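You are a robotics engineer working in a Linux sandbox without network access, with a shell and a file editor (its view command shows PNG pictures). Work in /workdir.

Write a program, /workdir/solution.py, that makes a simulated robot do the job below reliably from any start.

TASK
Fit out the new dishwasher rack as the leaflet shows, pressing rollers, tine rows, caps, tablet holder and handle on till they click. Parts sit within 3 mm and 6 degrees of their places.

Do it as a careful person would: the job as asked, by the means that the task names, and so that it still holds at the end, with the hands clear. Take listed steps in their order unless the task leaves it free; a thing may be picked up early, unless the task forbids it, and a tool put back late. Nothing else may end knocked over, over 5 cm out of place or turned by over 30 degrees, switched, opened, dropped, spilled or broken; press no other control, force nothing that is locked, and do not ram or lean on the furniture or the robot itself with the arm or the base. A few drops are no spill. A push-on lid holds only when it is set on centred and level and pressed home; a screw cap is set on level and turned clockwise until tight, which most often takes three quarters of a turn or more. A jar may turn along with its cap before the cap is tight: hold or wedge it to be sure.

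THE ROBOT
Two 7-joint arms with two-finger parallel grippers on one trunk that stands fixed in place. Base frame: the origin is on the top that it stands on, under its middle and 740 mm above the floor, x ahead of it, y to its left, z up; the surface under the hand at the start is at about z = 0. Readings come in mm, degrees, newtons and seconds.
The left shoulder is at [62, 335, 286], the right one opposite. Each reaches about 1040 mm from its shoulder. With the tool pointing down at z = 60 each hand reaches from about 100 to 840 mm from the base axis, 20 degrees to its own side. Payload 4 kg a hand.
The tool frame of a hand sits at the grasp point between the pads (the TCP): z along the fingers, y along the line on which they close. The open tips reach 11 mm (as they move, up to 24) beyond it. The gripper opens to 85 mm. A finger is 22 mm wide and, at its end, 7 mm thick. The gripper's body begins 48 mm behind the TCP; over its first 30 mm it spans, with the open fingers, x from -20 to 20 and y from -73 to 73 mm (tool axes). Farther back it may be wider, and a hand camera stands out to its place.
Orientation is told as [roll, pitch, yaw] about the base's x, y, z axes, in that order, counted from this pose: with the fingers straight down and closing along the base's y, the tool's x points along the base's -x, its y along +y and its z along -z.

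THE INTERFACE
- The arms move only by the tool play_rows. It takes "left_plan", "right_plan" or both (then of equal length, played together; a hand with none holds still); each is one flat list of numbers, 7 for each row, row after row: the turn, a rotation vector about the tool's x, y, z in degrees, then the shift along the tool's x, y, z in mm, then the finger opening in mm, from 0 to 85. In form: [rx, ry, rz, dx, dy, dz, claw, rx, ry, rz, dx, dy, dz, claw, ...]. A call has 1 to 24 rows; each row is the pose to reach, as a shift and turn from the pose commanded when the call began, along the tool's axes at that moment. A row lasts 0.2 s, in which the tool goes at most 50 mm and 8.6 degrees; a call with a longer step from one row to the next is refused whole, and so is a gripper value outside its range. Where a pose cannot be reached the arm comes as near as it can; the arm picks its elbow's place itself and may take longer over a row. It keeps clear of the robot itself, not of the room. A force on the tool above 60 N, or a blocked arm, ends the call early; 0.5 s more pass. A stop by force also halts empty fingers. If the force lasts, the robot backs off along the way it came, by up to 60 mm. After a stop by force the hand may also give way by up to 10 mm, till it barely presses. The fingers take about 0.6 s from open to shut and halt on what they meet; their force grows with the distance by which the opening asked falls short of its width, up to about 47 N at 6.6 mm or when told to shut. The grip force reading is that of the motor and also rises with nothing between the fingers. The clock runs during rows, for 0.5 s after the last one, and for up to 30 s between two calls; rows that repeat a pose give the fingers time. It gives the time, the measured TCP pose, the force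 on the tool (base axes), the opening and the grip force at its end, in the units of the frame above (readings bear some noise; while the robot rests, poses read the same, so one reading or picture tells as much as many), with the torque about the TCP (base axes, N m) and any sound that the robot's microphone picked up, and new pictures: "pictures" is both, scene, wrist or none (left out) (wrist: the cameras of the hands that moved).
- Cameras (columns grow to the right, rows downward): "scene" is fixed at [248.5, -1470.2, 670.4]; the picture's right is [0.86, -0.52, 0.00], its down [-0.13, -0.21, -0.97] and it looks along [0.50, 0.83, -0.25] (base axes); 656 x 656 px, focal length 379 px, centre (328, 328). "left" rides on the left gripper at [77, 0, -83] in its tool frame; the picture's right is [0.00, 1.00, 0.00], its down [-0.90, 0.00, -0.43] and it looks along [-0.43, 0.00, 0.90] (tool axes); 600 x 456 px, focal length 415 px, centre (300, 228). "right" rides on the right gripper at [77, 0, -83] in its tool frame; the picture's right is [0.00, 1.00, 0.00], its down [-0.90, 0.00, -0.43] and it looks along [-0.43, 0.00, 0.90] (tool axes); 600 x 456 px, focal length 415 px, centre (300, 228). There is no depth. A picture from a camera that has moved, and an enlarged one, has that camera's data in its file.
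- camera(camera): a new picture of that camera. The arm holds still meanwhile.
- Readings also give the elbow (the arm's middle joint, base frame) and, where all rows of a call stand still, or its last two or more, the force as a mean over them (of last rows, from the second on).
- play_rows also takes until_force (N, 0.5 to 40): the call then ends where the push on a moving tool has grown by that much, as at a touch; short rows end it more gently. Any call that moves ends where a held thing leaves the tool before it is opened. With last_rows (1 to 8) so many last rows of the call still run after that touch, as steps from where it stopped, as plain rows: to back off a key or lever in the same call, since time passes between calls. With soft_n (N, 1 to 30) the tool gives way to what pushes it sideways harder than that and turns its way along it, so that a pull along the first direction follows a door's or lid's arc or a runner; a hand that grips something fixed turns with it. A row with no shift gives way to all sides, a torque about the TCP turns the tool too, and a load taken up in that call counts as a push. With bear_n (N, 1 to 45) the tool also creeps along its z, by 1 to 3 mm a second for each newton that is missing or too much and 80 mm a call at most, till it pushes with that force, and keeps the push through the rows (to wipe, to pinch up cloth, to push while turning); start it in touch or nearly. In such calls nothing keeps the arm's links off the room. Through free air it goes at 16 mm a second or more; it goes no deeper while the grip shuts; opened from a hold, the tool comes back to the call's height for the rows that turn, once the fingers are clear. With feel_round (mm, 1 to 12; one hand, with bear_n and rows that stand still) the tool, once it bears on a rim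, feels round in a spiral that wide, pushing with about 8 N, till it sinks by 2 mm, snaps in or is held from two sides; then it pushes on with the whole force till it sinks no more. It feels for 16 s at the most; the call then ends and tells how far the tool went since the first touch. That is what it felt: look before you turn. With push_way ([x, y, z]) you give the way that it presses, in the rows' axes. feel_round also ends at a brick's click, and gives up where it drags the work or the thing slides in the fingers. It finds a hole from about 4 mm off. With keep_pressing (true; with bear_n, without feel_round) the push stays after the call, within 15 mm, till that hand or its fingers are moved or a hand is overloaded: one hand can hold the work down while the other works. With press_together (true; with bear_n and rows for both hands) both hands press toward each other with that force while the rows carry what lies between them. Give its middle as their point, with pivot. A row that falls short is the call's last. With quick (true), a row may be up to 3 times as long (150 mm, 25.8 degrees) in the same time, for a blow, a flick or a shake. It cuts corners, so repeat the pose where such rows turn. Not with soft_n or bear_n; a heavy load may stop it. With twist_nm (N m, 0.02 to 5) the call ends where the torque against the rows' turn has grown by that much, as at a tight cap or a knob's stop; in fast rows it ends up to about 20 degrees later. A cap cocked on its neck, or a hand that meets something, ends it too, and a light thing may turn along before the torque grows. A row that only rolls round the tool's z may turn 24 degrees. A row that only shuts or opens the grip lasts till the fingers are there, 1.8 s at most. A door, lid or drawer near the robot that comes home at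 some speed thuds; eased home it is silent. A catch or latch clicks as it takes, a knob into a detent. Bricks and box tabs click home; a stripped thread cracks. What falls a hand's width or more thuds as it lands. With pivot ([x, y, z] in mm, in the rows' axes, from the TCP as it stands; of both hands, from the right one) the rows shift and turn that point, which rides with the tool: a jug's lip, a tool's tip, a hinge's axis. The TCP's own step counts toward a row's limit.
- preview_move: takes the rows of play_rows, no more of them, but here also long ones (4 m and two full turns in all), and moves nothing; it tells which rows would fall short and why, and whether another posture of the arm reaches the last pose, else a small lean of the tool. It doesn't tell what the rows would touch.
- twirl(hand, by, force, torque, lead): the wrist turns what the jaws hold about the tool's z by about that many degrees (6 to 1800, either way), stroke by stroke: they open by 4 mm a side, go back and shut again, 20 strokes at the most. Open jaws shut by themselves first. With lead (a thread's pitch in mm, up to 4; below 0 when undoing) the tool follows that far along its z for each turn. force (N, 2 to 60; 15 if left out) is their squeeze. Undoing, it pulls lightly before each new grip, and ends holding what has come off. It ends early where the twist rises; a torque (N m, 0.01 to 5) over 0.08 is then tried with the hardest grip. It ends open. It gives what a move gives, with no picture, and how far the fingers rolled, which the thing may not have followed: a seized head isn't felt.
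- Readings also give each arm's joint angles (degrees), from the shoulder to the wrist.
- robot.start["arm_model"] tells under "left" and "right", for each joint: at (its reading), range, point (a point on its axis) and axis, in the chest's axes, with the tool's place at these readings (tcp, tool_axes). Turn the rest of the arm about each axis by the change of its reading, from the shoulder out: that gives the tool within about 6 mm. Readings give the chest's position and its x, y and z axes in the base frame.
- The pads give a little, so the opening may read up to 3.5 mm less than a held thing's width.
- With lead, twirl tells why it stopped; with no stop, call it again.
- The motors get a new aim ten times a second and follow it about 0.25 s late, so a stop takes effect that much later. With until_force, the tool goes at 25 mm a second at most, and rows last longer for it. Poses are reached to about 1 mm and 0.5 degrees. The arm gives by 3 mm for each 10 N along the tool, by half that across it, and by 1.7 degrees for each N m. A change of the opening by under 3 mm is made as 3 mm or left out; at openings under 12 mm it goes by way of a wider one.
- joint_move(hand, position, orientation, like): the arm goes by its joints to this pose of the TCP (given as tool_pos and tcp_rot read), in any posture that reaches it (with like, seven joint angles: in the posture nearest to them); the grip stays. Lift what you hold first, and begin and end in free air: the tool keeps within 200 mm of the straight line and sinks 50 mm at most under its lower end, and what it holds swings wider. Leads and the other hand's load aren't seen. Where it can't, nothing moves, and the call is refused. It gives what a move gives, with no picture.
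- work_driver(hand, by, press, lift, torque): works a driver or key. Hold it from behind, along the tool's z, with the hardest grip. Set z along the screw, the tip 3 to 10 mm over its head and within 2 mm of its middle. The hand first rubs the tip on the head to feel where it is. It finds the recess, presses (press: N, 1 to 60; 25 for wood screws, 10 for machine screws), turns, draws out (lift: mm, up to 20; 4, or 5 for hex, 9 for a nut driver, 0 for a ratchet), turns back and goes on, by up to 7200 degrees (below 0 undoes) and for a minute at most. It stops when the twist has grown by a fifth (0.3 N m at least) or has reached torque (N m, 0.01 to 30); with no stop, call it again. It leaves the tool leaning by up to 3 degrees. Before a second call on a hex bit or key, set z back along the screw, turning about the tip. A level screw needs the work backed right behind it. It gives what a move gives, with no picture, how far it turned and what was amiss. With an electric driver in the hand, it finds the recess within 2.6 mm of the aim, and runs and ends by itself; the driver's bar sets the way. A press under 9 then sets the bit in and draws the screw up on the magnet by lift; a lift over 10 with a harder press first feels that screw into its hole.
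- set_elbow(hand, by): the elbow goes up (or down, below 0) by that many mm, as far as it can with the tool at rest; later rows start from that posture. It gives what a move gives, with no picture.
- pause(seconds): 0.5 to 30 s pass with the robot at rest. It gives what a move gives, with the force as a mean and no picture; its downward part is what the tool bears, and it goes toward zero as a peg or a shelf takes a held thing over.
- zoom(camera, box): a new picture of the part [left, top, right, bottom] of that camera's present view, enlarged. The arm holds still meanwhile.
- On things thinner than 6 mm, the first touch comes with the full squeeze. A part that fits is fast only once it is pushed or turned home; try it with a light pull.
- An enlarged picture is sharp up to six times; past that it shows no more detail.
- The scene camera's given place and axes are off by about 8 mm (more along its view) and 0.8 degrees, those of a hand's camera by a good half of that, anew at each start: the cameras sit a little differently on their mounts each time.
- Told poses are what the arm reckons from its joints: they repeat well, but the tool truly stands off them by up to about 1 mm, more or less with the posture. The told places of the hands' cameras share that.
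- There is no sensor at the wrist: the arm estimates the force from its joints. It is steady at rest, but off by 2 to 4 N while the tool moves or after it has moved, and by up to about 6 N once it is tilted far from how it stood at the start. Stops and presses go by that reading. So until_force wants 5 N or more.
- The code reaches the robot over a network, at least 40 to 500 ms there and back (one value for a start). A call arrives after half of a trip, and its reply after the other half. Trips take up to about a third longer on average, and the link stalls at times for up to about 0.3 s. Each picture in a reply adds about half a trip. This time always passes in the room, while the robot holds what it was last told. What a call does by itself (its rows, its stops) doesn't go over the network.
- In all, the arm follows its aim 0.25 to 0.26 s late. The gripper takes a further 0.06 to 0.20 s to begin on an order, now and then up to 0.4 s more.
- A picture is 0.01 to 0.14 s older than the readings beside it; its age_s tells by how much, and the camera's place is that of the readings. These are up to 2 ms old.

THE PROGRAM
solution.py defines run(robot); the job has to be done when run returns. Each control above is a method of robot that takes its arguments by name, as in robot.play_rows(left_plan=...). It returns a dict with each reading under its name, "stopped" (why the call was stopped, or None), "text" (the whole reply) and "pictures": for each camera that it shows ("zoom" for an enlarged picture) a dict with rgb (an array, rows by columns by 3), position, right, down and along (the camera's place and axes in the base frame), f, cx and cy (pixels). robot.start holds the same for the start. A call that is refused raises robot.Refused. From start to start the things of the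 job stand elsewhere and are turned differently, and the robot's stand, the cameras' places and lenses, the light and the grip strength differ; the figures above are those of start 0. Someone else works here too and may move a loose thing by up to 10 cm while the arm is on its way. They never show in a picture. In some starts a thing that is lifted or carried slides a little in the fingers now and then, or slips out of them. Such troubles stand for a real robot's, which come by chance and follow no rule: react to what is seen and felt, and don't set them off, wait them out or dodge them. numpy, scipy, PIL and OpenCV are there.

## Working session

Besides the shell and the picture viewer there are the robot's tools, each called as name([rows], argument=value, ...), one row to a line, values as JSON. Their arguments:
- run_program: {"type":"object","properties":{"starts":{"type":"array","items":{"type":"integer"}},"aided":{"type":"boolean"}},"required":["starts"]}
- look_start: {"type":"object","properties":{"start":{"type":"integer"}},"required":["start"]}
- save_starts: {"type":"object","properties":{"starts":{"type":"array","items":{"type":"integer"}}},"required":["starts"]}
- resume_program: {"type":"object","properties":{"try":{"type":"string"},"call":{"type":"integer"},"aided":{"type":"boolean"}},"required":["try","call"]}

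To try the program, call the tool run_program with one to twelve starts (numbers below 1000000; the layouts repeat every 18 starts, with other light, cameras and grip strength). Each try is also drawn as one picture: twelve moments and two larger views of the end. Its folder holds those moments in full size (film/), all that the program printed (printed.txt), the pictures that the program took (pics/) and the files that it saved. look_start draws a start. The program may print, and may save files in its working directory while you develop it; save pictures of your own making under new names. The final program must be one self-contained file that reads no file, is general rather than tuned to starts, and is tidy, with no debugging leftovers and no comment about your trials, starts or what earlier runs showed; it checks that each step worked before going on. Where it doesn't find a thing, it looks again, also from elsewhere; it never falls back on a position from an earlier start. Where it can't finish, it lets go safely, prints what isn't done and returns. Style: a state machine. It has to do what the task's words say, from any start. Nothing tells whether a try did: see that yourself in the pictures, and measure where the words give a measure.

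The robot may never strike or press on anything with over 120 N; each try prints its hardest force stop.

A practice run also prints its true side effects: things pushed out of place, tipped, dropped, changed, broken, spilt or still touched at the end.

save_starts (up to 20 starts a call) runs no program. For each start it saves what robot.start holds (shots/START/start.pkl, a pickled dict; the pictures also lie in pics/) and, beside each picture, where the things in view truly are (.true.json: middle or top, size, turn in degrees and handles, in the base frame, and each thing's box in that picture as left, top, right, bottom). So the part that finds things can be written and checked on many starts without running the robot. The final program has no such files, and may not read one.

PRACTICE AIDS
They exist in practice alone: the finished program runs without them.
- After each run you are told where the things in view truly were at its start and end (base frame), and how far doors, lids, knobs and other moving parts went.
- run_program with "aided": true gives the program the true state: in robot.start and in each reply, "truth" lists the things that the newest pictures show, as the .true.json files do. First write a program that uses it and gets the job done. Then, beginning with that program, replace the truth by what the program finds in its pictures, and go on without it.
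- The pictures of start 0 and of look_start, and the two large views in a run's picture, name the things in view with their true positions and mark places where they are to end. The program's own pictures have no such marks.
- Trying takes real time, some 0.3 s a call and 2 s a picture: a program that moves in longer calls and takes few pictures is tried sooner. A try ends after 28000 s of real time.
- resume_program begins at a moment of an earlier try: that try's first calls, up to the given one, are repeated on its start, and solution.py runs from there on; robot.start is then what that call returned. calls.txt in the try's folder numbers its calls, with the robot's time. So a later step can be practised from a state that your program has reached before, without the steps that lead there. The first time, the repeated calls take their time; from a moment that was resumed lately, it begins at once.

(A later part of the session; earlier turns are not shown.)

```bash
cd /workdir; cat src/60_planning.py src/70_hand.py
```

```text
# ---------------------------------------------------------------- planning a part's way

MOST_TILT, MOST_SLANT, ROOMY = 70.0, 40.0, 6.0
ENTRY, HOVER = 25.0, 60.0
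DETOUR, DEAD_END, WORST = 5.0, 15.0, 60.0


class Terrain:
    """The heights of the things round a spot, each widened by a margin.

    What lies under a thing counts as taken, so a pose that has room can be reached from straight above.
    """

    def __init__(self, bodies, centre, radius, cell, margin=0.0):
        self.corner, self.cell = np.array([centre[0] - radius, centre[1] - radius, 0], np.float32), cell
        heights = np.zeros((round(2 * radius / cell),) * 2, np.float32)
        hulls = np.vstack([apply(body.pose, body.shape.blocks) for body in bodies])
        for hull in hulls[np.argsort(hulls[..., 2].max(1))]:
            corners = np.round((hull - self.corner)[:, 1::-1] / cell * 16).astype(np.int32)
            cv2.fillConvexPoly(heights, cv2.convexHull(corners), float(hull[:, 2].max()), cv2.LINE_8, 4)
        self.heights = cv2.dilate(heights, disc(margin / cell))

    def look_up(self, grid, points):
        index = ((points - self.corner) / self.cell + 0.5).astype(np.int32)
        return grid[tuple(np.clip(index[..., k], 0, n - 1) for k, n in enumerate(grid.shape))]

    def above(self, points):
        return points[..., 2] - self.look_up(self.heights, points)

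    def beside(self, level):
        """For each cell, the distance to the nearest thing that rises above a level and above the trays' floors."""
        free = (self.heights <= max(level, TRAY_FLOOR + 1)).astype(np.uint8)
        return cv2.distanceTransform(free, cv2.DIST_L2, cv2.DIST_MASK_PRECISE) * self.cell

    def distances(self):
        squares, layers = [], []
        for level in np.arange(0, min(self.heights.max(), 150) + ROOMY + 2, self.cell):
            squares = [np.minimum(self.beside(level), ROOMY) ** 2, *squares[:int(ROOMY / self.cell)]]
            layers.append(np.sqrt(np.min([s + (k * self.cell) ** 2 for k, s in enumerate(squares)], 0)).astype(np.float16))
        return np.stack(layers, -1)

    def room(self, points):
        return self.look_up(self.distances, points)


def bench_terrain(bodies, margin):
    return Terrain(bodies, BENCH_AXES @ (650, 0, 0), 750, 4.0, margin)


def way_out(tool):
    """The direction in which the open fingers leave a part: upward, along the pads."""
    return unit(Z - tool[2, 1] * tool[:3, 1])


class Site:
    """The surroundings of a spot, and the room that the hand has there."""

    def __init__(self, bodies, spot):
        self.bodies, self.fine, self.coarse = bodies, Terrain(bodies, spot, 140, 1.0), bench_terrain(bodies, 10)

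    def tip_height(self, tools, gap):
        return self.fine.above(placed(tools, finger_corners(gap, 4))).min(1)

    def finger_room(self, tools, gap, count=None):
        points, slack = finger_points(gap)
        return (self.fine.room(placed(tools, points[:count])) - slack[:count]).min(1)

    def tightness(self, tools, shut, gap):
        """The cost of what the arm and the hand lack in room at these poses; infinite where they don't fit."""
        tests = [
            (lambda t: np.minimum(self.tip_height(t, shut), self.tip_height(t, gap)), 1.0, 2.5, 1.0),
            (lambda t: self.finger_room(t, gap, 150), 0.9, 0.9, 0.0),
            (lambda t: np.minimum(postures(t, self.bodies)[1], postures(pose(HOVER * Z) @ t)[1]), 3.0, 20.0, 0.08),
            (lambda t: self.coarse.above(placed(t, PALM_POINTS)).min(1), 4.0, 14.0, 0.12),
            (lambda t: self.finger_room(t, gap), 0.9, 4.5, 0.8)]
        cost, left = np.zeros(len(tools)), np.arange(len(tools))
        for measure, least, ample, weight in tests:
            if len(left):
                found = np.concatenate([measure(tools[left[k:k + 500]]) for k in range(0, len(left), 500)])
                cost[left] += np.where(found < least, np.inf, weight * np.maximum(ample - found, 0))
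                left = left[found >= least]
        return cost

    def opening(self, where, grip, hold, shape):
        """The opening that leaves the fingers most play on their way in and out, or None if none is free."""
        tool = where @ grip
        offsets = [k * way_out(tool) for k in (0, 3, 6, 10, 15, 20, ENTRY)]
        tools = np.array([shifted(tool, by) for by in offsets + [offsets[-1] + k * Z for k in (10, 20, 30)]])
        options = []
        for gap in {min(hold.gap + extra, int(OPEN)) for extra in range(0, 13, 2)}:
            own = shape.room(placed(inverse(where) @ tools, finger_points(gap)[0]), ROOMY).min()
            if self.tip_height(tool[None], gap)[0] > 0.9:
                options.append((min(own + 0.6, self.finger_room(tools, gap).min()), -gap))
        room, gap = max(options, default=(0, 0))
        return -gap if room > 0.45 else None


class Station:
    """The poses at a site in any of which a part may be taken up or set down, and what a grip costs there."""

    def __init__(self, site, poses, tilt_cost=0.8, extra=0.0):
        self.site, self.poses, self.tilt_cost = site, np.array(poses), tilt_cost
        self.extra = (np.zeros(len(poses)) + extra).astype(np.float32)

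    def leanings(self, grips):
        """For each pose and grip, the cost of the tool's tilt and of the slant of the line on which it closes."""
        up = self.poses[:, 2, :3].astype(np.float32)
        tilt = np.degrees(np.arccos(np.clip(-up @ grips[:, :3, 2].T.astype(np.float32), -1, 1)))
        slant = np.degrees(np.arcsin(np.clip(np.abs(up @ grips[:, :3, 1].T.astype(np.float32)), 0, 1)))
        cost = self.tilt_cost * (tilt / 45) ** 2 + 0.12 * slant + self.extra[:, None]
        cost += 0.4 * (np.maximum(tilt - 61, 0) + np.maximum(slant - 26, 0))
        return np.where((tilt < MOST_TILT) & (slant < MOST_SLANT), cost, np.inf)

    def costs(self, grips, hold, budget):
        """For each grip of a hold, its least cost here within its budget, and the number of the pose that has it."""
        cost = self.leanings(grips)
        cost[cost > budget] = np.inf
        i, j = np.nonzero(np.isfinite(cost))
        cost[i, j] += self.site.tightness(self.poses[i] @ grips[j], hold.shut, hold.gap)
        return cost.min(0), cost.argmin(0)


class Plan:
    """How a part gets from where it is to its next place: the grip, and the pose and the opening at both ends."""

    def __init__(self, cost, hold, grip, start, end, gaps):
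        self.cost, self.hold, self.grip, self.start, self.end = cost, hold, grip, start, end
        (self.start_gap, self.end_gap), self.is_seating = gaps, False


def best_plan(kind, start, end, worst, shunned=()):
    """The cheapest plan from one station to another, or None; grips near those that are shunned cost more."""
    grips, own, holds = kind.grips
    own = own + sum(2.0 * (np.abs(grips - grip)[:, :3] < [0.2, 0.2, 0.2, 3]).all((1, 2)) for grip in shunned)
    least = np.zeros((2, len(grips)))
    for k in range(0, len(grips), 2000):
        least[:, k:k + 2000] = [station.leanings(grips[k:k + 2000]).min(0) for station in (start, end)]
    bound = own + least.sum(0)
    order, best = np.argsort(bound), None
    for k in range(0, np.isfinite(bound).sum(), 120):
        batch = order[k:k + 120][bound[order[k:k + 120]] < worst - 0.3]
        options = []
        for number in set(holds[batch]):
            chosen = batch[holds[batch] == number]
            taking, first = start.costs(grips[chosen], kind.holds[number], worst - own[chosen] - least[1, chosen])
            setting, last = end.costs(grips[chosen], kind.holds[number], worst - own[chosen] - taking)
            options += zip(own[chosen] + taking + setting, chosen, first, last)
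        for cost, index, first, last in sorted(options)[:8]:
            if cost < worst:
                hold, grip, poses = kind.holds[holds[index]], grips[index], (start.poses[first], end.poses[last])
                gaps = [station.site.opening(where, grip, hold, kind.shape) for station, where in zip((start, end), poses)]
                if all(gaps):
                    best, worst = Plan(cost, hold, grip, *poses, gaps), cost
    return best


def free_spots(scene, part, most):
    """Spots with room round them where a part can be set down, within easy reach and far from each other."""
    terrain = bench_terrain(scene.bodies([part]), 0)
    cells = np.argwhere(np.ones_like(terrain.heights, bool)[::3, ::3]) * 3
    spots = terrain.corner + np.column_stack([cells * terrain.cell, terrain.heights[tuple(cells.T)]])
    on_map = (spots @ BENCH_AXES)[:, :2]
    edge = np.minimum(on_map - BENCH_LOW, BENCH_HIGH - 210 - on_map).min(1)
    low, high, tall = (terrain.look_up(terrain.beside(level), spots) - part.shape.reach for level in (0, 12, 100))
    span = np.linalg.norm(spots[:, :2] - SHOULDER[:2], axis=1)
    score = (np.minimum(low, 25) + 0.5 * np.minimum(high, 90) + 0.3 * np.minimum(tall, 220) + 0.5 * np.minimum(edge, 130)
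             - 0.2 * np.maximum(np.abs(span - 490) - 60, 0) - 0.02 * np.linalg.norm(spots - part.middle(), axis=1)
             + 15 * (spots[:, 2] > 0))
    score[(low < 20 - 0.6 * part.shape.reach) | (edge < part.shape.reach + 40)] = -np.inf
    chosen = []
    while len(chosen) < most and np.isfinite(score.max()):
        chosen.append(spots[score.argmax()])
        score[np.linalg.norm(spots - chosen[-1], axis=1) < 110] = -np.inf
    return chosen


def resting_station(site, kind, rest, spot, yaws, extras=0.0):
    """A station with a part at rest on a spot at any of the yaws, each of which may cost something extra."""
    spins = kind.spins if abs(rest[2, 2]) < 0.9 else [np.eye(4)]
    poses = np.array([kind.resting(rest, yaw, spot) for yaw in yaws])
    extras = np.where(site.fine.room(placed(poses, kind.shape.skin)).min(1) < ROOMY, np.inf, extras)
    return Station(site, [where @ spin for where in poses for spin in spins], extra=np.repeat(extras, len(spins)))


def plan_rest(kind, start, home, site, spot, number, worst, shunned):
    """A plan to set a part down in one of its rests, turned so that it can be taken on from there."""
    rest, yaws = kind.rests[number], range(0, 360, 30 if number else 15)
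    plan = best_plan(kind, start, resting_station(site, kind, rest, spot, yaws), worst, shunned)
    if not plan or number == 0:
        return plan
    onward = [home, resting_station(site, kind, kind.rests[number - 1], spot, range(0, 360, 30), DETOUR)]
    extras = []
    for yaw in yaws:
        stop = resting_station(site, kind, rest, spot, [yaw])
        plans = [best_plan(kind, stop, station, DEAD_END) for station in onward]
        extras.append(min([p.cost for p in plans if p], default=DEAD_END + 0.02 * norm(spot - SHOULDER)))
    return best_plan(kind, start, resting_station(site, kind, rest, spot, yaws, extras), worst, shunned)


def plan_onward(scene, part, hold, grip, seat=None):
    """A plan for a part that is held already: to its seat if one is given and can be reached, else to a free spot."""
    kind, bodies = part.kind, scene.bodies()
    stations = [] if seat is None else [Station(Site(bodies, seat[:3, 3]), seat @ kind.spins)]
    for spot in free_spots(scene, part, 3):
        site = Site(bodies, spot)
        stations += [resting_station(site, kind, rest, spot, range(0, 360, 15), DETOUR * (number + 2))
                     for number, rest in enumerate(kind.rests)]
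    options = [(*station.costs(grip[None], hold, np.inf), station) for station in stations]
    (cost,), (index,), station = min(options, key=lambda option: option[0][0], default=([np.inf], [0], None))
    if not np.isfinite(cost):
        return None
    gap = station.site.opening(station.poses[index], grip, hold, kind.shape) or hold.gap
    plan = Plan(cost, hold, grip, None, station.poses[index], (gap, gap))
    plan.is_seating = seat is not None and station is stations[0]
    return plan


def plan_move(scene, part, seat, shunned=(), ignored=()):
    """The next move of a part: to its seat if that is easy, else to a free spot from where it will be easier."""
    kind, bodies = part.kind, scene.bodies([part, *ignored])
    start = Station(Site(bodies, part.middle()), part.pose @ kind.spins)
    home = Station(Site(bodies, seat[:3, 3]), seat @ kind.spins, tilt_cost=1.5)
    best = best_plan(kind, start, home, WORST, shunned)
    if best:
        best.is_seating = True
    sites = [(spot, Site(bodies, spot)) for spot in free_spots(scene, part, 3)]
    for number in range(kind.nearest_rest(part.pose)[0] + 1):
        for spot, site in sites:
            budget = (best.cost if best else WORST) - DETOUR
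            plan = budget > 2 and plan_rest(kind, start, home, site, spot, number, budget, shunned)
            if plan:
                best, plan.cost = plan, plan.cost + DETOUR
    return best


def plan_tamp(scene, part, joints):
    """The tool's pose at which the fingertips rest on the crown of a part on its seat."""
    height, gap = part.kind.crown
    crown = apply(part.pose, height * Z)
    leans = [np.eye(3)] + [turn(turn(Z, a) @ X, tilt) for tilt in (8, 16) for a in range(0, 360, 45)]
    turns = [lean @ part.pose[:3, :3] @ turn(Z, yaw) @ POINTING_DOWN for lean in leans for yaw in range(0, 360, 30)]
    tools = np.array([pose(crown - finger_tip(gap) * axes[:, 2], axes) for axes in turns])
    cost = Site([*scene.bodies([part]), part], crown).tightness(pose(9 * Z) @ tools, gap, gap)
    cost = np.minimum(cost, 99) + 40 * (1 + tools[:, 2, 2]) + 0.005 * np.abs(postures(tools)[0] - joints).max(1)
    return tools[cost.argmin()]


# ---------------------------------------------------------------- moving about and looking

CLEARANCE, HEADROOM = 20.0, 102.0


class Stuck(Exception):
    """The job cannot go on."""


class Slipped(Exception):
    """The part has left the fingers."""


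class Blocked(Exception):
    """The hand or the arm has met something on its way."""


class Hand(Arm):
    """The left arm with its camera. It keeps clear of what the scene knows, and may hold a part."""

    def __init__(self, robot):
        self.scene = self.held = None
        super().__init__(robot, "left")
        self.camera = Camera(inverse(self.tool) @ picture_pose(robot.start["pictures"]["left"]))

    def read(self, reply):
        super().read(reply)
        if self.held and self.width < self.gap + 1.0:
            raise Slipped

    def picture(self):
        return View(self.robot.camera(camera="left")["pictures"]["left"], self.camera, self.width, self.held)

    def lack(self, tools, least=0.0):
        """How much higher the hand and its load have to be, at each pose, to clear what is known and a least height."""
        points = [PALM_POINTS[::2], finger_corners(round(self.width))]
        if self.held:
            points.append(apply(self.held.pose, self.held.shape.corners[:, ::2]).reshape(-1, 3))
        points = placed(tools, np.vstack(points).astype(np.float32))
        room = bench_terrain(self.scene.bodies(), CLEARANCE).above(points) if self.scene else points[..., 2] - LEAFLET_SIZE[1]
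        return np.maximum(np.maximum(CLEARANCE - room, least - points[..., 2]).max(1), 0)

    def above(self, tool, least=0.0):
        """The pose straight above a pose, by at least so much, at which the hand is clear of things."""
        return within_reach(shifted(tool, max(least, self.lack(tool[None])[0]) * Z))

    def travel(self, target):
        """Goes to above a pose as the joints would, higher than any part can stand, and gently down from there."""
        self.lift_elbow()
        start, end = self.joints, postures(target[None])[0][0]
        between = [tool_at(start + (end - start) * share) for share in spaced(0, 1, 1.5 / max(np.abs(end - start).max(), 1.5))]
        tools = np.array([self.tool, *between, target])
        lifts = maximum_filter1d(self.lack(tools, HEADROOM), 5)
        tools = [within_reach(shifted(tool, lift * Z)) for tool, lift in zip(tools, lifts)]
        path = [self.tool]
        for tool, following in itertools.pairwise(tools):
            distance, angle = apart(following, path[-1])
            if distance > 42 or angle > 7.5 or abs(following[2, 3] - tool[2, 3]) > 12 or tool[2, 3] - path[-1][2, 3] > 12:
                path.append(tool)
        path = [*path[1:], tools[-1]]
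        for leg in np.array_split(path, math.ceil(len(path) / 12)):
            if not self.move(*leg):
                self.swing(tools[-1], end)
                break
            self.lift_elbow()
        if apart(self.tool, target)[0] > 3 and not self.creep(target):
            raise Blocked

    def swing(self, target, joints):
        """Reaches a pose by a joint move high above the bench, when rows have fallen short of it."""
        if self.stopped:
            raise Blocked
        self.move(self.above(self.tool, 60))
        high = self.above(target, 60)
        angles = Rotation.from_matrix(high[:3, :3] @ POINTING_DOWN).as_euler("xyz", degrees=True)
        try:
            self.read(self.robot.joint_move(
                hand="left", position=high[:3, 3].tolist(), orientation=angles.tolist(), like=joints.tolist()))
        except self.robot.Refused:
            raise Blocked from None

    def creep(self, *targets, step=5.0, force=TOUCH):
        """Moves slowly, and stops at a touch; tells whether it got through untouched."""
        return self.move(*targets, step=step, until_force=force)

    def look(self, spot, toward, distance, down=None, part=None):
        """A picture of a spot from about this direction and distance; down is where its lower edge should lie."""
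        ways = [unit(toward)] + [turn(Z, a) @ turn(Y, tilt) @ -Z for tilt in range(10, 60, 12) for a in range(0, 360, 30)]
        eyes, costs = [], []
        for way in ways:
            cost = angle_between(way, toward)
            if part:
                things = [(b.shape, b.pose) for b in self.scene.near(spot, 0) if b is not part]
                cost += 100 * hidden_from(spot - distance * way, part.skin()[::7], things).mean()
            for roll in range(0, 360, 15):
                axes = frame_along(way) @ turn(Z, roll)
                for farther in (0, 40, 90):
                    eyes.append(pose(spot - (distance + farther) * way, axes))
                    costs.append(cost + 0.25 * farther + (0 if down is None else 0.4 * angle_between(axes[:, 1], down)))
        tools = np.array(eyes) @ inverse(self.camera.mount)
        joints, ease = postures(tools, self.scene.tall if self.scene else ())
        costs = np.array(costs) + 0.06 * np.abs(joints - self.joints).max(1) + 0.5 * np.maximum(15 - ease, 0) + 1000 * (ease < 3)
        order = np.argsort(costs)[:800]
        lack = self.lack(tools[order])
        best = (costs[order] + 5 * lack + 0.12 * self.lack(tools[order], HEADROOM)).argmin()
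        self.travel(shifted(tools[order[best]], lack[best] * Z))
        return self.picture()
```

```bash
cd /workdir; cat src/80_job.py
```

```text
# ---------------------------------------------------------------- the job

PARKED = pose((450, -330, 300), turn(Z, -90) @ POINTING_DOWN)
ALONG, ACROSS = BENCH_AXES[:, 0], BENCH_AXES[:, 1]
STEADY = np.array([0.7, 0.7, 0.3, 1, 1, 1.5])
GRIPPED = np.array([0.8, 0.4, 0.8, 0.7, 2, 1.5])
SLID = np.array([4, 0.5, 4, 3, 12, 6])
SEATED = np.array([1, 1, 1.5, 2, 2, 2])
ASIDE = 1.3 * np.array([0 * X, X, -X, Y, -Y])
NEARLY_HOME, MOST_PRESS, MOST_SETBACKS = 5.2, 50.0, 20


class Job:
    """The state machine. Each state is a method that returns the next state, or None at the end."""

    def __init__(self, robot):
        self.robot, self.hand = robot, Hand(robot)
        self.open_seats, self.taken_seats = [(kind, seat) for kind in LEAFLET_ORDER for seat in kind.seats], {}
        self.scene = self.part = self.plan = self.target = None
        self.setbacks, self.searches, self.checks, self.tries, self.shunned = 0, 0, 0, 0, []

    # ------------------------------------------------------------ helpers

    @property
    def kind(self):
        return self.open_seats[0][0]

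    @property
    def host(self):
        """What the next part goes on."""
        return next((part for part in self.scene.fitted if part.kind is self.kind.host), self.scene.rack)

    def seat(self):
        return self.host.pose @ self.open_seats[0][1]

    def setback(self, what, then):
        """Notes that something went wrong, and goes on to a state unless that has happened too often."""
        print(f"{self.kind.name}: {what}" if self.open_seats else what)
        self.setbacks += 1
        if self.part:
            self.part.setbacks += 1
        if self.setbacks > MOST_SETBACKS:
            raise Stuck("too many setbacks")
        return then

    def overview(self, distance=500, spacing=240, lanes=(-120,), lean=0.0):
        """Pictures that cover the bench."""
        spots = [BENCH_AXES @ (along, across, 0) for k, across in enumerate(lanes)
                 for along in np.arange(970, 200, -spacing)[::(-1) ** k]]
        return [self.hand.look(spot, lean * ACROSS - Z, distance, -ALONG) for spot in spots]

    def close_views(self, part):
        """Pictures of a part from both its broad sides, or from both its ends if it lies."""
        axis = 2 if abs(part.pose[2, 2]) < 0.7 else int(part.shape.size[:2].argmin())
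        way, distance = unit(part.pose[:3, axis] * [1, 1, 0]), 185 + 0.6 * part.shape.reach
        return way, [self.hand.look(part.middle(), side * 0.8 * way - Z, distance, part=part) for side in (-1, 1)]

    def look_about(self, spot):
        """Brings the scene up to date round a spot."""
        self.scene.update([self.hand.look(spot * [1, 1, 0], side * 0.25 * ALONG - Z, 360) for side in (-1, 1)])

    def adopt(self, plan):
        self.plan, self.target = plan, inverse(self.host.pose) @ plan.end

    def goal(self, height=0.0):
        """The tool's pose that puts the held part so high above its next place."""
        where = self.host.pose @ self.target if self.plan.is_seating else self.plan.end
        return shifted(where @ inverse(self.hand.held.pose), height * Z)

    def height(self):
        return self.hand.tool[2, 3] - self.goal()[2, 3]

    def withdraw(self, gap):
        """Opens the fingers and takes them up and away."""
        hand = self.hand
        hand.held = None
        hand.grip(gap)
        clear = shifted(hand.tool, ENTRY * way_out(hand.tool))
        hand.move(clear, step=8.0)
        hand.move(hand.above(clear, HOVER - ENTRY), step=25.0)
        hand.grip(OPEN)

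    def has_slid(self, view):
        """Measures how the part sits in the fingers, and tells whether that has changed."""
        held, before = self.hand.held, self.hand.held.anchor

        def tried(where, spread, reaches):
            held.expect(where, spread)
            fit([view], [held], (), reaches)
            return held.support * (1 if spread is GRIPPED else min(held.seen / 15, 1)), held.pose

        steady, loosened = tried(before, GRIPPED, (1.5, 0.6)), tried(before, SLID, (6, 3, 1.2, 0.6))
        if loosened[0] < SURE and steady[0] < FAINT:
            pivot, down = apply(before, self.plan.hold.middle), -self.hand.tool[2, :3] * [1, 0, 1]
            starts = [pose(pivot + sunk * down, turn(Y, angle)) @ pose(-pivot) @ before
                      for sunk in (-7, 0, 7, 14) for angle in range(-80, 81, 16)]
            loosened = max((tried(where, SLID, (6, 3, 1.2, 0.6)) for where in starts), key=lambda found: found[0])
        slid = loosened[0] > max(steady[0] + 0.1, FAINT if steady[0] < GONE else SURE)
        held.support, held.pose = loosened if slid else steady
        held.anchor = held.pose if slid else before
        return slid

    def is_home(self, part, views):
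        """Fits a part to the views near its seat, and tells whether it is seen there."""
        part.expect(self.scene.rack.pose @ part.seat, SEATED)
        self.scene.refit(part, views, (3, 1.2, 0.6))
        return part.support > GONE and part.kind.is_at(part.pose, part.anchor)

    # ------------------------------------------------------------ states: finding things

    def park(self):
        """Takes the right arm out of the way."""
        Arm(self.robot, "right").move(PARKED)
        return self.survey

    def survey(self):
        """Finds the large things, measures the camera's mount on the rack, and finds the parts."""
        hand, views = self.hand, self.overview(lean=0.1 * (self.setbacks % 3))
        hand.camera.balance(views)
        rack = find_rack(views)
        hand.scene = Scene(rack, [], find_leaflet(views))
        spot = rack.pose[:3, 3] + 20 * Z
        closer = [hand.look(spot, toward - Z, distance, down) for toward, distance, down in (
            (0.5 * ALONG, 380, -ACROSS), (0.5 * ACROSS, 380, ACROSS), (-0.45 * ALONG, 380, -ALONG), (0.3 * ACROSS, 260, -ACROSS))]
        rack.expect(standing(rack.pose), STANDING)
        fit(views + closer, [rack], (), (18, 10, 5, 2.5, 1.2, 0.6), calibrate=True)
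        if rack.support < SURE:
            hand.scene, hand.camera.mount, hand.camera.lens = None, hand.camera.told, 1.0
            return self.setback("the rack was not made out", self.survey)
        self.scene = hand.scene = Scene(rack, find_trays(views), find_leaflet(views))
        self.scene.update(views)
        return self.choose

    def choose(self):
        """Picks the loose part to deal with next."""
        if not self.open_seats:
            return self.check
        parts = [part for part in self.scene.loose if part.kind is self.kind]
        if not parts:
            return self.search
        self.part = min(parts, key=lambda part: (
            part.setbacks // 2, not part.is_sure, part.kind.nearest_rest(part.pose)[0], norm(part.middle() - SHOULDER)))
        return self.inspect

    def search(self):
        """Looks over the whole bench again, each time from elsewhere."""
        ways = [(500, 240, (-120,), 0.0), (340, 150, (-220, 0), 0.0), (400, 190, (-120, 120), 0.4), (300, 130, (-230, -60), -0.3)]
        self.part, self.searches = None, self.searches + 1
        self.scene.update(self.overview(*ways[(self.searches - 1) % len(ways)]))
        if self.searches > 2 * len(ways):
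            raise Stuck(f"no {self.kind.name} was found")
        return self.choose

    def look_round(self):
        """Looks from farther off at where the part was last."""
        self.look_about(self.part.middle())
        return self.choose

    def back_off(self):
        """Rises from whatever the hand has met, and looks at what is there."""
        hand, spot = self.hand, self.hand.tool[:3, 3]
        hand.move(hand.above(hand.tool, 30), step=10.0)
        then = self.setback("the way was blocked", self.replan if hand.held else self.choose if self.scene else self.survey)
        if self.scene:
            self.look_about(spot)
        return then

    def find_rack_again(self):
        """Finds the rack after it has been moved."""
        scene, spot = self.scene, self.scene.rack.pose[:3, 3]
        views = [self.hand.look(spot + side * 60 * ALONG, 0.2 * ACROSS - Z, 430, side * ALONG) for side in (-1, 1)]
        rack = find_rack(views, scene.tall)
        if rack.support > FAINT:
            scene.move_rack(standing(rack.pose))
            scene.follow_rack(views)
        scene.update(views)
        return self.setback("the rack was not where it had been", self.replan if self.hand.held else self.choose)

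    def inspect(self):
        """Looks closely at the part from two sides."""
        part, scene = self.part, self.scene
        way, views = self.close_views(part)
        scene.loose.remove(part)
        found = scene.identify(self.kind, [part.pose, *scene.guesses_round(part, views)], views, part.is_turned * part.pose[:3, 2])
        if found.support < FAINT or scene.overlaps(found):
            return self.setback("it is not where it was seen", self.look_round) if part.is_sure else self.look_round
        part.pose, part.is_sure = found.pose, True
        scene.loose.append(part)
        scene.update(views, part)
        scene.level(part, views)
        if abs(part.pose[2, 2]) < 0.7 and abs(part.pose[:3, 2] @ way) < 0.6:
            return self.setback("it lies otherwise than it seemed", self.inspect)
        return self.prepare

    # ------------------------------------------------------------ states: moving a part

    def prepare(self):
        """Plans the part's next move."""
        if self.kind.is_at(self.part.pose, self.seat()):
            self.scene.loose.remove(self.part)
            self.hand.heard, self.target = "", self.open_seats[0][1]
            return self.tamp if self.kind.crown else self.verify
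        plan = plan_move(self.scene, self.part, self.seat(), self.shunned)
        if not plan:
            self.part.setbacks += 1
            return self.setback("no way to take it was found", self.choose)
        self.part.pose = plan.start
        self.adopt(plan)
        return self.grasp

    def grasp(self):
        """Makes sure from just above that the part is still there, goes down round it and shuts the fingers."""
        hand, part, plan = self.hand, self.part, self.plan
        tool = part.pose @ plan.grip
        hand.travel(hand.above(shifted(tool, ENTRY * way_out(tool)), HOVER - ENTRY))
        part.expect(part.pose, STEADY)
        self.scene.refit(part, [hand.picture()], (2.5, 1.2, 0.6))
        if part.support < FAINT or apart(part.pose, part.anchor)[0] > 2.5:
            part.pose = part.anchor
            return self.miss("it has moved")
        tool = part.pose @ plan.grip
        hand.grip(plan.start_gap)
        hand.creep(shifted(tool, ENTRY * way_out(tool)))
        hand.creep(tool, step=4.0)
        if apart(hand.tool, tool)[0] > 2.5:
            self.withdraw(plan.start_gap)
            return self.miss("the fingers met something")
        hand.settle(tool)
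        hand.grip(plan.hold.width - (4 if self.kind is BASKET else 9))
        if not -3.0 < hand.width - plan.hold.width < 2.0:
            self.withdraw(plan.start_gap)
            return self.miss("the fingers did not close on it")
        self.scene.loose.remove(part)
        self.tries = 0
        hand.held = Body(part.kind, part.shape, inverse(plan.grip), GRIPPED, in_hand=True)
        hand.creep(shifted(hand.tool, 15 * Z), force=15.0)
        return self.carry

    def miss(self, what):
        self.shunned.append(self.plan.grip)
        return self.setback(what, self.inspect)

    def carry(self):
        """Takes the part to above its next place."""
        hand = self.hand
        hand.travel(hand.above(self.goal(), self.kind.lead + 25))
        view = hand.picture()
        if self.has_slid(view):
            return self.setback("it slid in the fingers", self.replan)
        if not self.plan.is_seating:
            return self.set_down
        if hand.held.support < GONE:
            return self.setback("it is not seen in the fingers", self.put_aside)
        return self.align if self.scene.follow_rack([view]) else self.find_rack_again

    def replan(self, to_seat=True):
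        """Plans anew for the part as it is held now."""
        seat = self.seat() if to_seat else None
        plan = plan_onward(self.scene, self.part, self.plan.hold, inverse(self.hand.held.pose), seat)
        if plan:
            self.adopt(plan)
        elif self.plan.is_seating:
            self.plan.is_seating, self.plan.end = False, self.part.pose
        return self.carry

    def put_aside(self):
        self.shunned.append(self.plan.grip)
        return self.replan(to_seat=False)

    def lose(self):
        """Deals with a part that has left the fingers."""
        hand = self.hand
        self.part.pose = hand.tool @ hand.held.pose
        self.withdraw(hand.gap)
        return self.setback("it slipped out", self.look_round)

    def set_down(self):
        """Sets the part down on the bench, to be taken up anew."""
        hand = self.hand
        hand.creep(self.goal(6))
        hand.creep(self.goal(0.3 if hand.held.support > FAINT else -3), step=1.5)
        self.part.pose = hand.tool @ hand.held.pose
        self.scene.loose.append(self.part)
        self.withdraw(self.plan.end_gap)
        return self.inspect

    # ------------------------------------------------------------ states: fitting a part

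    def align(self):
        """Brings the part to just above its seat, and measures both in one picture."""
        hand = self.hand
        hand.creep(self.goal(self.kind.lead + 8))
        view = hand.picture()
        if self.has_slid(view) or self.height() > self.kind.lead + 14:
            hand.move(hand.above(hand.tool, 20), step=10.0)
            return self.setback("it could not be brought to its seat", self.replan)
        self.scene.follow_rack([view], (2, 0.6))
        if self.kind.host:
            self.scene.follow_part(self.host, [view])
        return self.insert

    def insert(self):
        """Lowers the part till it touches; one that does not click aims a little aside at each new try."""
        hand, kind = self.hand, self.kind
        above = shifted(self.goal(kind.lead + 3), self.host.pose[:3, :3] @ ASIDE[0 if kind.crown else self.tries])
        hand.heard = ""
        hand.move(above, step=5.0)
        hand.settle(above)
        hand.touch(kind.lead + 6, max(1.5, kind.lead / 20))
        if kind.crown:
            return self.press
        return self.release if self.height() < NEARLY_HOME else self.retry

    def press(self):
        """Feels for the seat if the part stands on top of it, and presses as hard as the grip can bear."""
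        hand = self.hand
        if self.height() > (NEARLY_HOME if self.tries else self.kind.lead - 1.2):
            hand.feel()
        hand.press(0.62 * hand.squeeze, self.goal(-2)[2, 3])
        if CLICK in hand.heard:
            return self.release
        view = hand.picture()
        self.has_slid(view)
        self.scene.follow_rack([view])
        return self.release if self.height() < NEARLY_HOME and apart(hand.tool, self.goal())[1] < 10 else self.retry

    def retry(self):
        """Lifts a part that has not gone on, to try again or to take it anew; it may be the wrong way up."""
        hand, kind, self.tries = self.hand, self.kind, self.tries + 1
        is_last = self.tries == (2 if kind.crown else len(ASIDE))
        if is_last and kind in (CAP, HANDLE) and self.height() > kind.lead - 2:
            hand.held.expect(kind.end_for_end(hand.held.pose), GRIPPED)
            self.part.is_turned = True
        hand.move(hand.above(hand.tool, 20), step=10.0)
        return self.setback("it did not go on its seat", self.put_aside if is_last else self.replan)

    def release(self):
        self.withdraw(self.plan.end_gap)
        return self.tamp if self.kind.crown and CLICK not in self.hand.heard else self.verify

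    def tamp(self):
        """Presses the part home from above with the fingertips."""
        hand, gap = self.hand, self.kind.crown[1]
        self.part.pose = self.host.pose @ self.target
        tool = plan_tamp(self.scene, self.part, hand.joints)
        hand.grip(gap)
        hand.travel(hand.above(tool, 20))
        hand.creep(shifted(tool, 10 * Z))
        hand.touch(13)
        hand.press(MOST_PRESS, tool[2, 3] - 3)
        self.withdraw(gap)
        return self.verify

    def verify(self):
        """Takes the part as fitted if it has clicked, and else if it is seen to sit on its seat."""
        scene, part = self.scene, self.part
        part.pose = self.host.pose @ self.target
        part.seat = inverse(scene.rack.pose) @ part.pose
        if CLICK not in self.hand.heard:
            views = self.close_views(part)[1]
            scene.follow_rack(views, (2, 0.6), [part])
            if not self.is_home(part, views):
                scene.loose.append(part)
                self.shunned.append(self.plan.grip)
                return self.setback("it is not home", self.inspect)
        print(f"fitted a {self.kind.name}")
        scene.fitted.append(part)
        self.taken_seats[part] = self.open_seats.pop(0)
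        self.setbacks, self.searches, self.shunned = 0, 0, []
        return self.choose

    # ------------------------------------------------------------ states: ending

    def check(self):
        """Looks whether all the parts still sit on the rack."""
        scene, self.part, self.checks = self.scene, None, self.checks + 1
        views = [self.hand.look(scene.rack.pose[:3, 3] + 30 * Z, side * 0.3 * ALONG - Z, 330) for side in (-1, 1)]
        scene.follow_rack(views)
        for part in list(scene.fitted):
            if not (self.is_home(part, views) or self.is_home(part, self.close_views(part)[1])):
                print(f"a {part.kind.name} is no longer on its seat")
                scene.fitted.remove(part)
                self.open_seats.append(self.taken_seats.pop(part))
        return self.choose if self.open_seats and self.checks < 3 else self.finish

    def give_up(self):
        """Sets down what the hand holds."""
        if self.hand.held:
            self.hand.move(self.hand.above(self.hand.tool, 20), step=10.0)
            self.put_aside()
            self.hand.travel(self.hand.above(self.goal(), 30))
            self.set_down()
        return self.finish

    def finish(self):
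        """Takes the hand clear and tells what is left."""
        left = [kind.name for kind, _ in self.open_seats]
        print("not fitted: " + ", ".join(left) if left else "the rack is fitted out")
        self.hand.move(shifted(self.hand.tool, max(250 - self.hand.tool[2, 3], 0) * Z), step=25.0)

    def advance(self, state):
        """Runs a state and gives the next one, also when it breaks off."""
        try:
            return state()
        except Slipped:
            return self.finish if state == self.give_up else self.lose
        except Blocked:
            return self.finish if state == self.give_up else self.back_off
        except (Stuck, self.robot.Refused) as reason:
            print(f"stopping: {reason}")
            return {self.give_up: self.finish, self.finish: None}.get(state, self.give_up)


def run(robot):
    job = Job(robot)
    state = job.park
    while state:
        state = job.advance(state)
```

```bash
cd /workdir; cat build.sh dev/debug.py dev/lib.py dev/lg.sh dev/sum.sh dev/show.py dev/hs.py dev/sub.py; ls dev runs; df -h . | tail -1
```

```text
#!/bin/bash
cd /workdir
if [ "$1" = final ]; then cat src/*.py > solution.py; else cat src/*.py dev/debug.py > solution.py; [ -n "$1" ] && echo "$1" >> solution.py; fi
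python3 -m py_compile solution.py && wc -l solution.py


# ======== debug
import pickle, time, traceback, sys
np.set_printoptions(precision=1,suppress=True,linewidth=200)
DEG=np.array([1,1,1,57.3,57.3,57.3])
LOG=open('log.txt','w')
def log(*a): print(*a,file=LOG,flush=True)
_print=print
def print(*a,**k):
    _print(*a,**k)
    if 'file' not in k: _print('>>>',*a,file=LOG,flush=True)
class Spy:
    def __init__(s,r): s.r=r; s.n=0; s.truth=None; s.start=r.start; s.Refused=r.Refused; s.t=0
    def __getattr__(s,k):
        f=getattr(s.r,k)
        def g(**kw):
            s.n+=1; rep=f(**kw); s.t=rep.get('t',s.t)
            if rep.get('truth'): s.truth=rep['truth']
            if k!='camera' and 'left_tool_pos' in rep:
                ex={a:b for a,b in rep.items() if (' ' in a and 'joint' not in a and 'chest' not in a and 'so far' not in a and 'mean f' not in a and 'stopped in' not in a and 'allow' not in a) or a in('heard','stopped') and b}
                log('    #%d %s %s n=%d p%s F%s w%.1f/%.0f %s'%(s.n,k[:4],{a:b for a,b in kw.items() if 'plan' not in a} or '',len(kw.get('left_plan',()))//7,np.array(rep['left_tool_pos']),np.array(rep['left_wrist_force']),rep['left_finger_gap'],rep['left_grip_force'],ex or ''))
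                j=np.array(rep['left_joint angles']); s.j=j
                if JOB and JOB[0].scene:
                    el=np.array(rep['left_elbow']); d=JOB[0].scene.tall[-1].distance(SHOULDER+np.linspace(.1,1,20)[:,None]*(el-SHOULDER)).min()
                    if d<62 or abs(j[2])>45 and j[1]>45: log('      LINK %.0f j%s'%(d,j))
            elif k=='camera': log('    #%d camera'%s.n)
            return rep
        return g
def nm(b): return getattr(b.kind,'name',b.kind)
_fit=fit
def fit(views,bodies,others=(),reaches=(3.0,1.2,0.6),calibrate=False):
    _fit(views,bodies,others,reaches,calibrate)
    caller=sys._getframe(1).f_code.co_name
    if caller=='refit': caller=sys._getframe(2).f_code.co_name
    if caller=='tried' and bodies[0].in_hand: caller='held'
    if caller=='tried' and bodies[0].kind=='rack': caller='follow'
    if caller=='follow' and reaches==(10,4) or caller=='held' and sys._getframe(2).f_code.co_name!='has_slid': return
    if caller in('fitted',) or (caller=='tried' and sys._getframe(3).f_code.co_name!='inspect' and sys._getframe(4).f_code.co_name!='inspect' and sys._getframe(5).f_code.co_name!='inspect'): return
    for b in bodies:
        if caller=='update' and b.support>.7: continue
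        ex=''
        if caller=='tried': ex='z%s hol %s'%(b.pose[:3,2],np.array([(1 if m[3] else -1)*h*100 for v in views for m in b.shape.marks for h in [v.unevenness(b,m,[])] if h is not None]))
        log('      fit %s %s sup %.2f n%d d%s at%s %s'%(caller,nm(b),b.support,b.seen,difference(b.pose,b.anchor)*DEG,b.middle(),ex))
def desc(kind,p):
    if not p: return 'NONE'
    a,b=p.start@p.grip,p.end@p.grip
    f=lambda t:'%d%s/%d'%(angle_between(t[:3,2],-Z),'u' if t[2,0]>0 else 'd',abs(np.degrees(np.arcsin(t[2,1]))))
    return '%s%.1f h%d %s>%s g%d,%d part-in-tool %s pick %s place %s'%('S' if p.is_seating else 'r%d:'%kind.nearest_rest(p.end)[0],p.cost,kind.holds.index(p.hold),f(a),f(b),p.start_gap,p.end_gap,apply(inverse(p.grip),p.hold.middle),a[:3,3],b[:3,3])
_picture=Hand.picture
def picture(self):
    v=_picture(self); v.n=self.robot.n; v.gap=self.width; SEEN.append(v); return v
Hand.picture=picture
SEEN=[]; JOB=[]
def lite(b): return None if b is None else (nm(b),b.pose,b.in_hand)
def run(robot):
    robot=Spy(robot); job=Job(robot); JOB.append(job); state=job.park; t0=time.process_time(); R=[]
    if ONLY: job.open_seats=[s for s in job.open_seats if s[0] in ONLY]
    try:
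        while state:
            name=state.__name__; log('== %s  #%d t=%.0f cpu=%.0f'%(name,robot.n,robot.t,time.process_time()-t0))
            held=job.hand.held
            state=job.advance(state)
            if name=="prepare" and state==job.grasp: log("   plan",desc(job.kind,job.plan))
            if name in('insert','press') and job.hand.held: log('   off goal',name[0],difference(job.hand.tool,job.goal())*DEG,job.hand.heard)
            if name=='survey' and job.scene: log('   cam',difference(job.hand.camera.mount,job.hand.camera.told)*DEG,job.hand.camera.lens,[(nm(b)[-4:],round(b.support,2)) for b in job.scene.bodies() ])
            if name in('inspect','verify') and robot.truth and job.part:
                T=robot.truth['things'] if isinstance(robot.truth,dict) else robot.truth
                t=min(T,key=lambda t:norm(job.part.middle()-t['centre'])); log('   truth',t['name'],job.part.middle()-t['centre'],t['tilt'],'mine %.0f'%angle_between(job.part.pose[:3,2],Z),t['foot_top_z'])
            if job.scene:
                c=job.hand.camera
                R.append(dict(state=name,n=robot.n,views=[(v.n,v.gap,v.tool) for v in SEEN],cam=(c.told,c.mount,c.lens,c.cast),loose=[lite(b) for b in job.scene.loose],fitted=[lite(b) for b in job.scene.fitted],big=[lite(b) for b in [job.scene.rack,*job.scene.trays,*job.scene.tall]],held=lite(job.hand.held or held),part=lite(job.part),seats=len(job.open_seats)))
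                pickle.dump(R,open('rec.pkl','wb'))
            del SEEN[:]
            if STOP and len(job.open_seats)<=STOP: break
    except Exception:
        log(traceback.format_exc()); _print(traceback.format_exc()[-700:])
STOP=0; ONLY=None
import glob as _g
for f in sorted(_g.glob('/workdir/src/*.py'))+['/workdir/dev/util.py']: exec(compile(open(f).read(),f,'exec'))
def truths(P):
    T={}
    for p in P:
        for t in p['truth'] or []:
            if not any(n==t['name'] and norm(np.subtract(c,t['centre']))<6 for n,c in T): T[t['name'],tuple(t['centre'])]=t
    return list(T.values())
def load(s):
    m,P=pickle.load(open(f'/workdir/data/survey{s}.pkl','rb')); cam=Camera(m); V=[View(p,cam,85) for p in P]; cam.balance(V[:4]); return cam,V,truths(P)
DEG=np.array([1,1,1,57.3,57.3,57.3])
def loadbig(s):
    cam,V,T=load(s); m,tools,r,tr,lf=pickle.load(open(f'/workdir/data/big{s}.pkl','rb')); cam.mount=m
    for v,t in zip(V,tools): v.tool=t
    return cam,V,T,Body('rack',RACK,r,STANDING),[Body('tray',TRAY,p,STANDING) for p in tr],Body('leaflet',LEAFLET,lf,STANDING)
KINDS={k.name:k for k in LEAFLET_ORDER}
BIG={'rack':RACK,'tray':TRAY,'robot':ROBOT_FEET,'leaflet':LEAFLET}
def body(l):
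    if l is None: return None
    n,p,h=l; k=KINDS.get(n); return Body(k or n,k.shape if k else BIG[n],p,LOOSE,h)
class Run:
    def __init__(s,name):
        s.dir=sorted(_g.glob(f'/workdir/runs/{name}*'))[-1]; s.R=pickle.load(open(s.dir+'/rec.pkl','rb'))
        s.files=sorted(_g.glob(s.dir+'/pics/*_left.png'),key=lambda f:int(f.split('/')[-1].split('_')[0]))[1:]
        ns=[int(l.split('#')[1].split()[0]) for l in open(s.dir+'/log.txt') if l.strip().endswith('camera')]
        s.file=dict(zip(ns,s.files[-len(ns):]))
    def rec(s,n): return [r for r in s.R if any(v[0]==n for v in r['views'])][0]
    def load(s,r):
        if isinstance(r,int): r=s.rec(r)
        c=Camera(r['cam'][0]); c.mount,c.lens,c.cast=r['cam'][1:]
        V=[]
        for n,gap,tool in r['views']:
            f=s.file[n]; j=json.load(open(f[:-3]+'json')); j['rgb']=cv2.imread(f)[...,::-1]
            v=View(j,c,gap); v.tool=tool; v.n=n; V.append(v)
        big=[body(b) for b in r['big']]; S=Scene(big[0],[b for b in big if b.kind=='tray'],big[-1]); S.loose=[body(b) for b in r['loose']]; S.fitted=[body(b) for b in r['fitted']]
        for b in S.fitted: b.seat=inverse(S.rack.pose)@b.pose
        part=body(r['part'])
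        for b in S.loose+S.fitted:
            if part and b.kind is part.kind and np.allclose(b.pose,part.pose): part=b
        return V,S,part,body(r['held'])
#!/bin/bash
# usage: lg.sh run from to [all]
f=$(ls -d /workdir/runs/$1* | tail -1)/log.txt
awk -v a=$2 -v b=$3 '{ if (match($0,/#[0-9]+/)) n=substr($0,RSTART+1,RLENGTH-1)+0; if (n>=a && n<=b) print }' $f | { [ -z "$4" ] && grep -v "fit tried" || cat; } | sed "s/{'left_mean force.*//; s/{'until_force': \([0-9]*\).0}/u\1/; s/{'stopped': .stopped in row \([0-9]*\) (left hand): the force on the tool changed by as much[^'\"]*/TOUCH row \1/; s/ \+/ /g" | sed "s/'hardest press.*//; s/'stops so far.*//; s/.s line, as far.*//" | cut -c1-190
#!/bin/bash
# compact digest: plans, messages, truth
f=$(ls -d /workdir/runs/$1* | tail -1)/log.txt
awk -v a=${2:-0} -v b=${3:-99999} '{ if (match($0,/#[0-9]+/)) n=substr($0,RSTART+1,RLENGTH-1)+0; if (n>=a && n<=b && ($0 ~ /^>>>|   plan |   truth |off goal|Error|line [0-9]+, in/)) print n, $0 }' $f | sed 's/ part-in-tool.*//; s/ \+/ /g; s/truth [a-z]* /T /' | tr '\n' ';' | sed 's/>>> fitted/\n>>> fitted/g' | sed 's/\[ /[/g; s/ \]/]/g'; echo
exec(open('/workdir/dev/lib.py').read())
run=Run(sys.argv[1]); ims=[]; mode=sys.argv[2]
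for n in map(int,sys.argv[3:]):
    V,S,part,held=run.load(n); v=[v for v in V if v.n==n][0]
    tgt=held if held and run.rec(n)['state'] not in('grasp','release','verify','inspect') else part
    if mode=='full': im=draw(v,[b for b in [S.rack,*S.loose,*S.fitted]+([tgt] if tgt and tgt not in S.loose+S.fitted else [])])
    elif mode=='raw': im=draw(v,[])
    elif mode=='rawpart':
        px,_=v.project(apply(v.place(tgt),tgt.shape.skin)); lo=np.maximum(px.min(0)-30,0).astype(int); hi=(px.max(0)+30).astype(int); im=draw(v,[],(),3,(*lo,*hi))
    else: im=around(v,tgt,3,30,[b for b in S.bodies(S.trays) if b is not part])
    im=np.ascontiguousarray(im); cv2.putText(im,str(n),(5,18),0,.6,(255,255,255),2); ims.append(im)
cv2.imwrite('/tmp/s.png',sheet(ims,1800))
exec(open('/workdir/dev/lib.py').read())
# in-hand crops: run:call ...
ims=[]
for a in sys.argv[1:]:
    r,n=a.split(':'); n=int(n); run=Run(r); V,S,part,held=run.load(n); v=[v for v in V if v.n==n][0]
    px,_=v.project(apply(v.place(held),held.shape.skin)); c=(px.min(0)+px.max(0))/2; h=max(62,np.ptp(px,axis=0).max()/2+10); lo=np.maximum(c-h,0).astype(int); hi=np.minimum(c+h,v.size).astype(int)
    k=300/(2*h)
    pair=[np.ascontiguousarray(cv2.resize(draw(v,b,(),3,(*lo,*hi)),(300,300))) for b in ([],[held])]
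    cv2.putText(pair[0],a[4:],(5,18),0,.6,(255,255,255),2); ims.append(np.vstack(pair))
cv2.imwrite('/tmp/s.png',np.hstack(ims))
def sub(f,a,b,n=1):
    f='/workdir/'+f if '/' in f else __import__('glob').glob('/workdir/src/'+f+'*')[0]
    s=open(f).read(); assert s.count(a)==n,(f,a,s.count(a)); open(f,'w').write(s.replace(a,b))
dev:
arm0.py
base.py
c1.py
c2.py
d1.py
d2.py
d3.py
d4.py
debug.py
e1.py
e2.py
e3.py
f1.py
f2.py
f3.py
f4.py
g1.py
h1.py
h2.py
hs.py
k1.py
lg.sh
lib.py
p1.py
p2.py
shapefit.py
shapes_p.py
show.py
snaps.py
sub.py
sum.sh
t1.py
t2.py
t3.py
util.py
v1.py
why.py
x1.py
x2.py

runs:
002_start1
003_start0
004_start0
005_start0
006_start0
007_start0
007_start5
008_start0
009_start0
010_start0
011_start0
012_start1
012_start10
012_start11
012_start12
012_start2
012_start3
012_start4
012_start5
012_start6
012_start7
012_start8
012_start9
013_start13
013_start14
013_start15
013_start16
013_start17
014_start0
015_start0
015_start2
016_start0
016_start2
017_start2
018_start0
018_start1
018_start4
018_start7
019_start4
020_start4
021_start4
022_start13
022_start17
022_start2
022_start3
023_start1
024_start12
024_start13
024_start16
024_start3
024_start5
024_start7
/dev/vda        252G  2.9G   79G   4% /
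```

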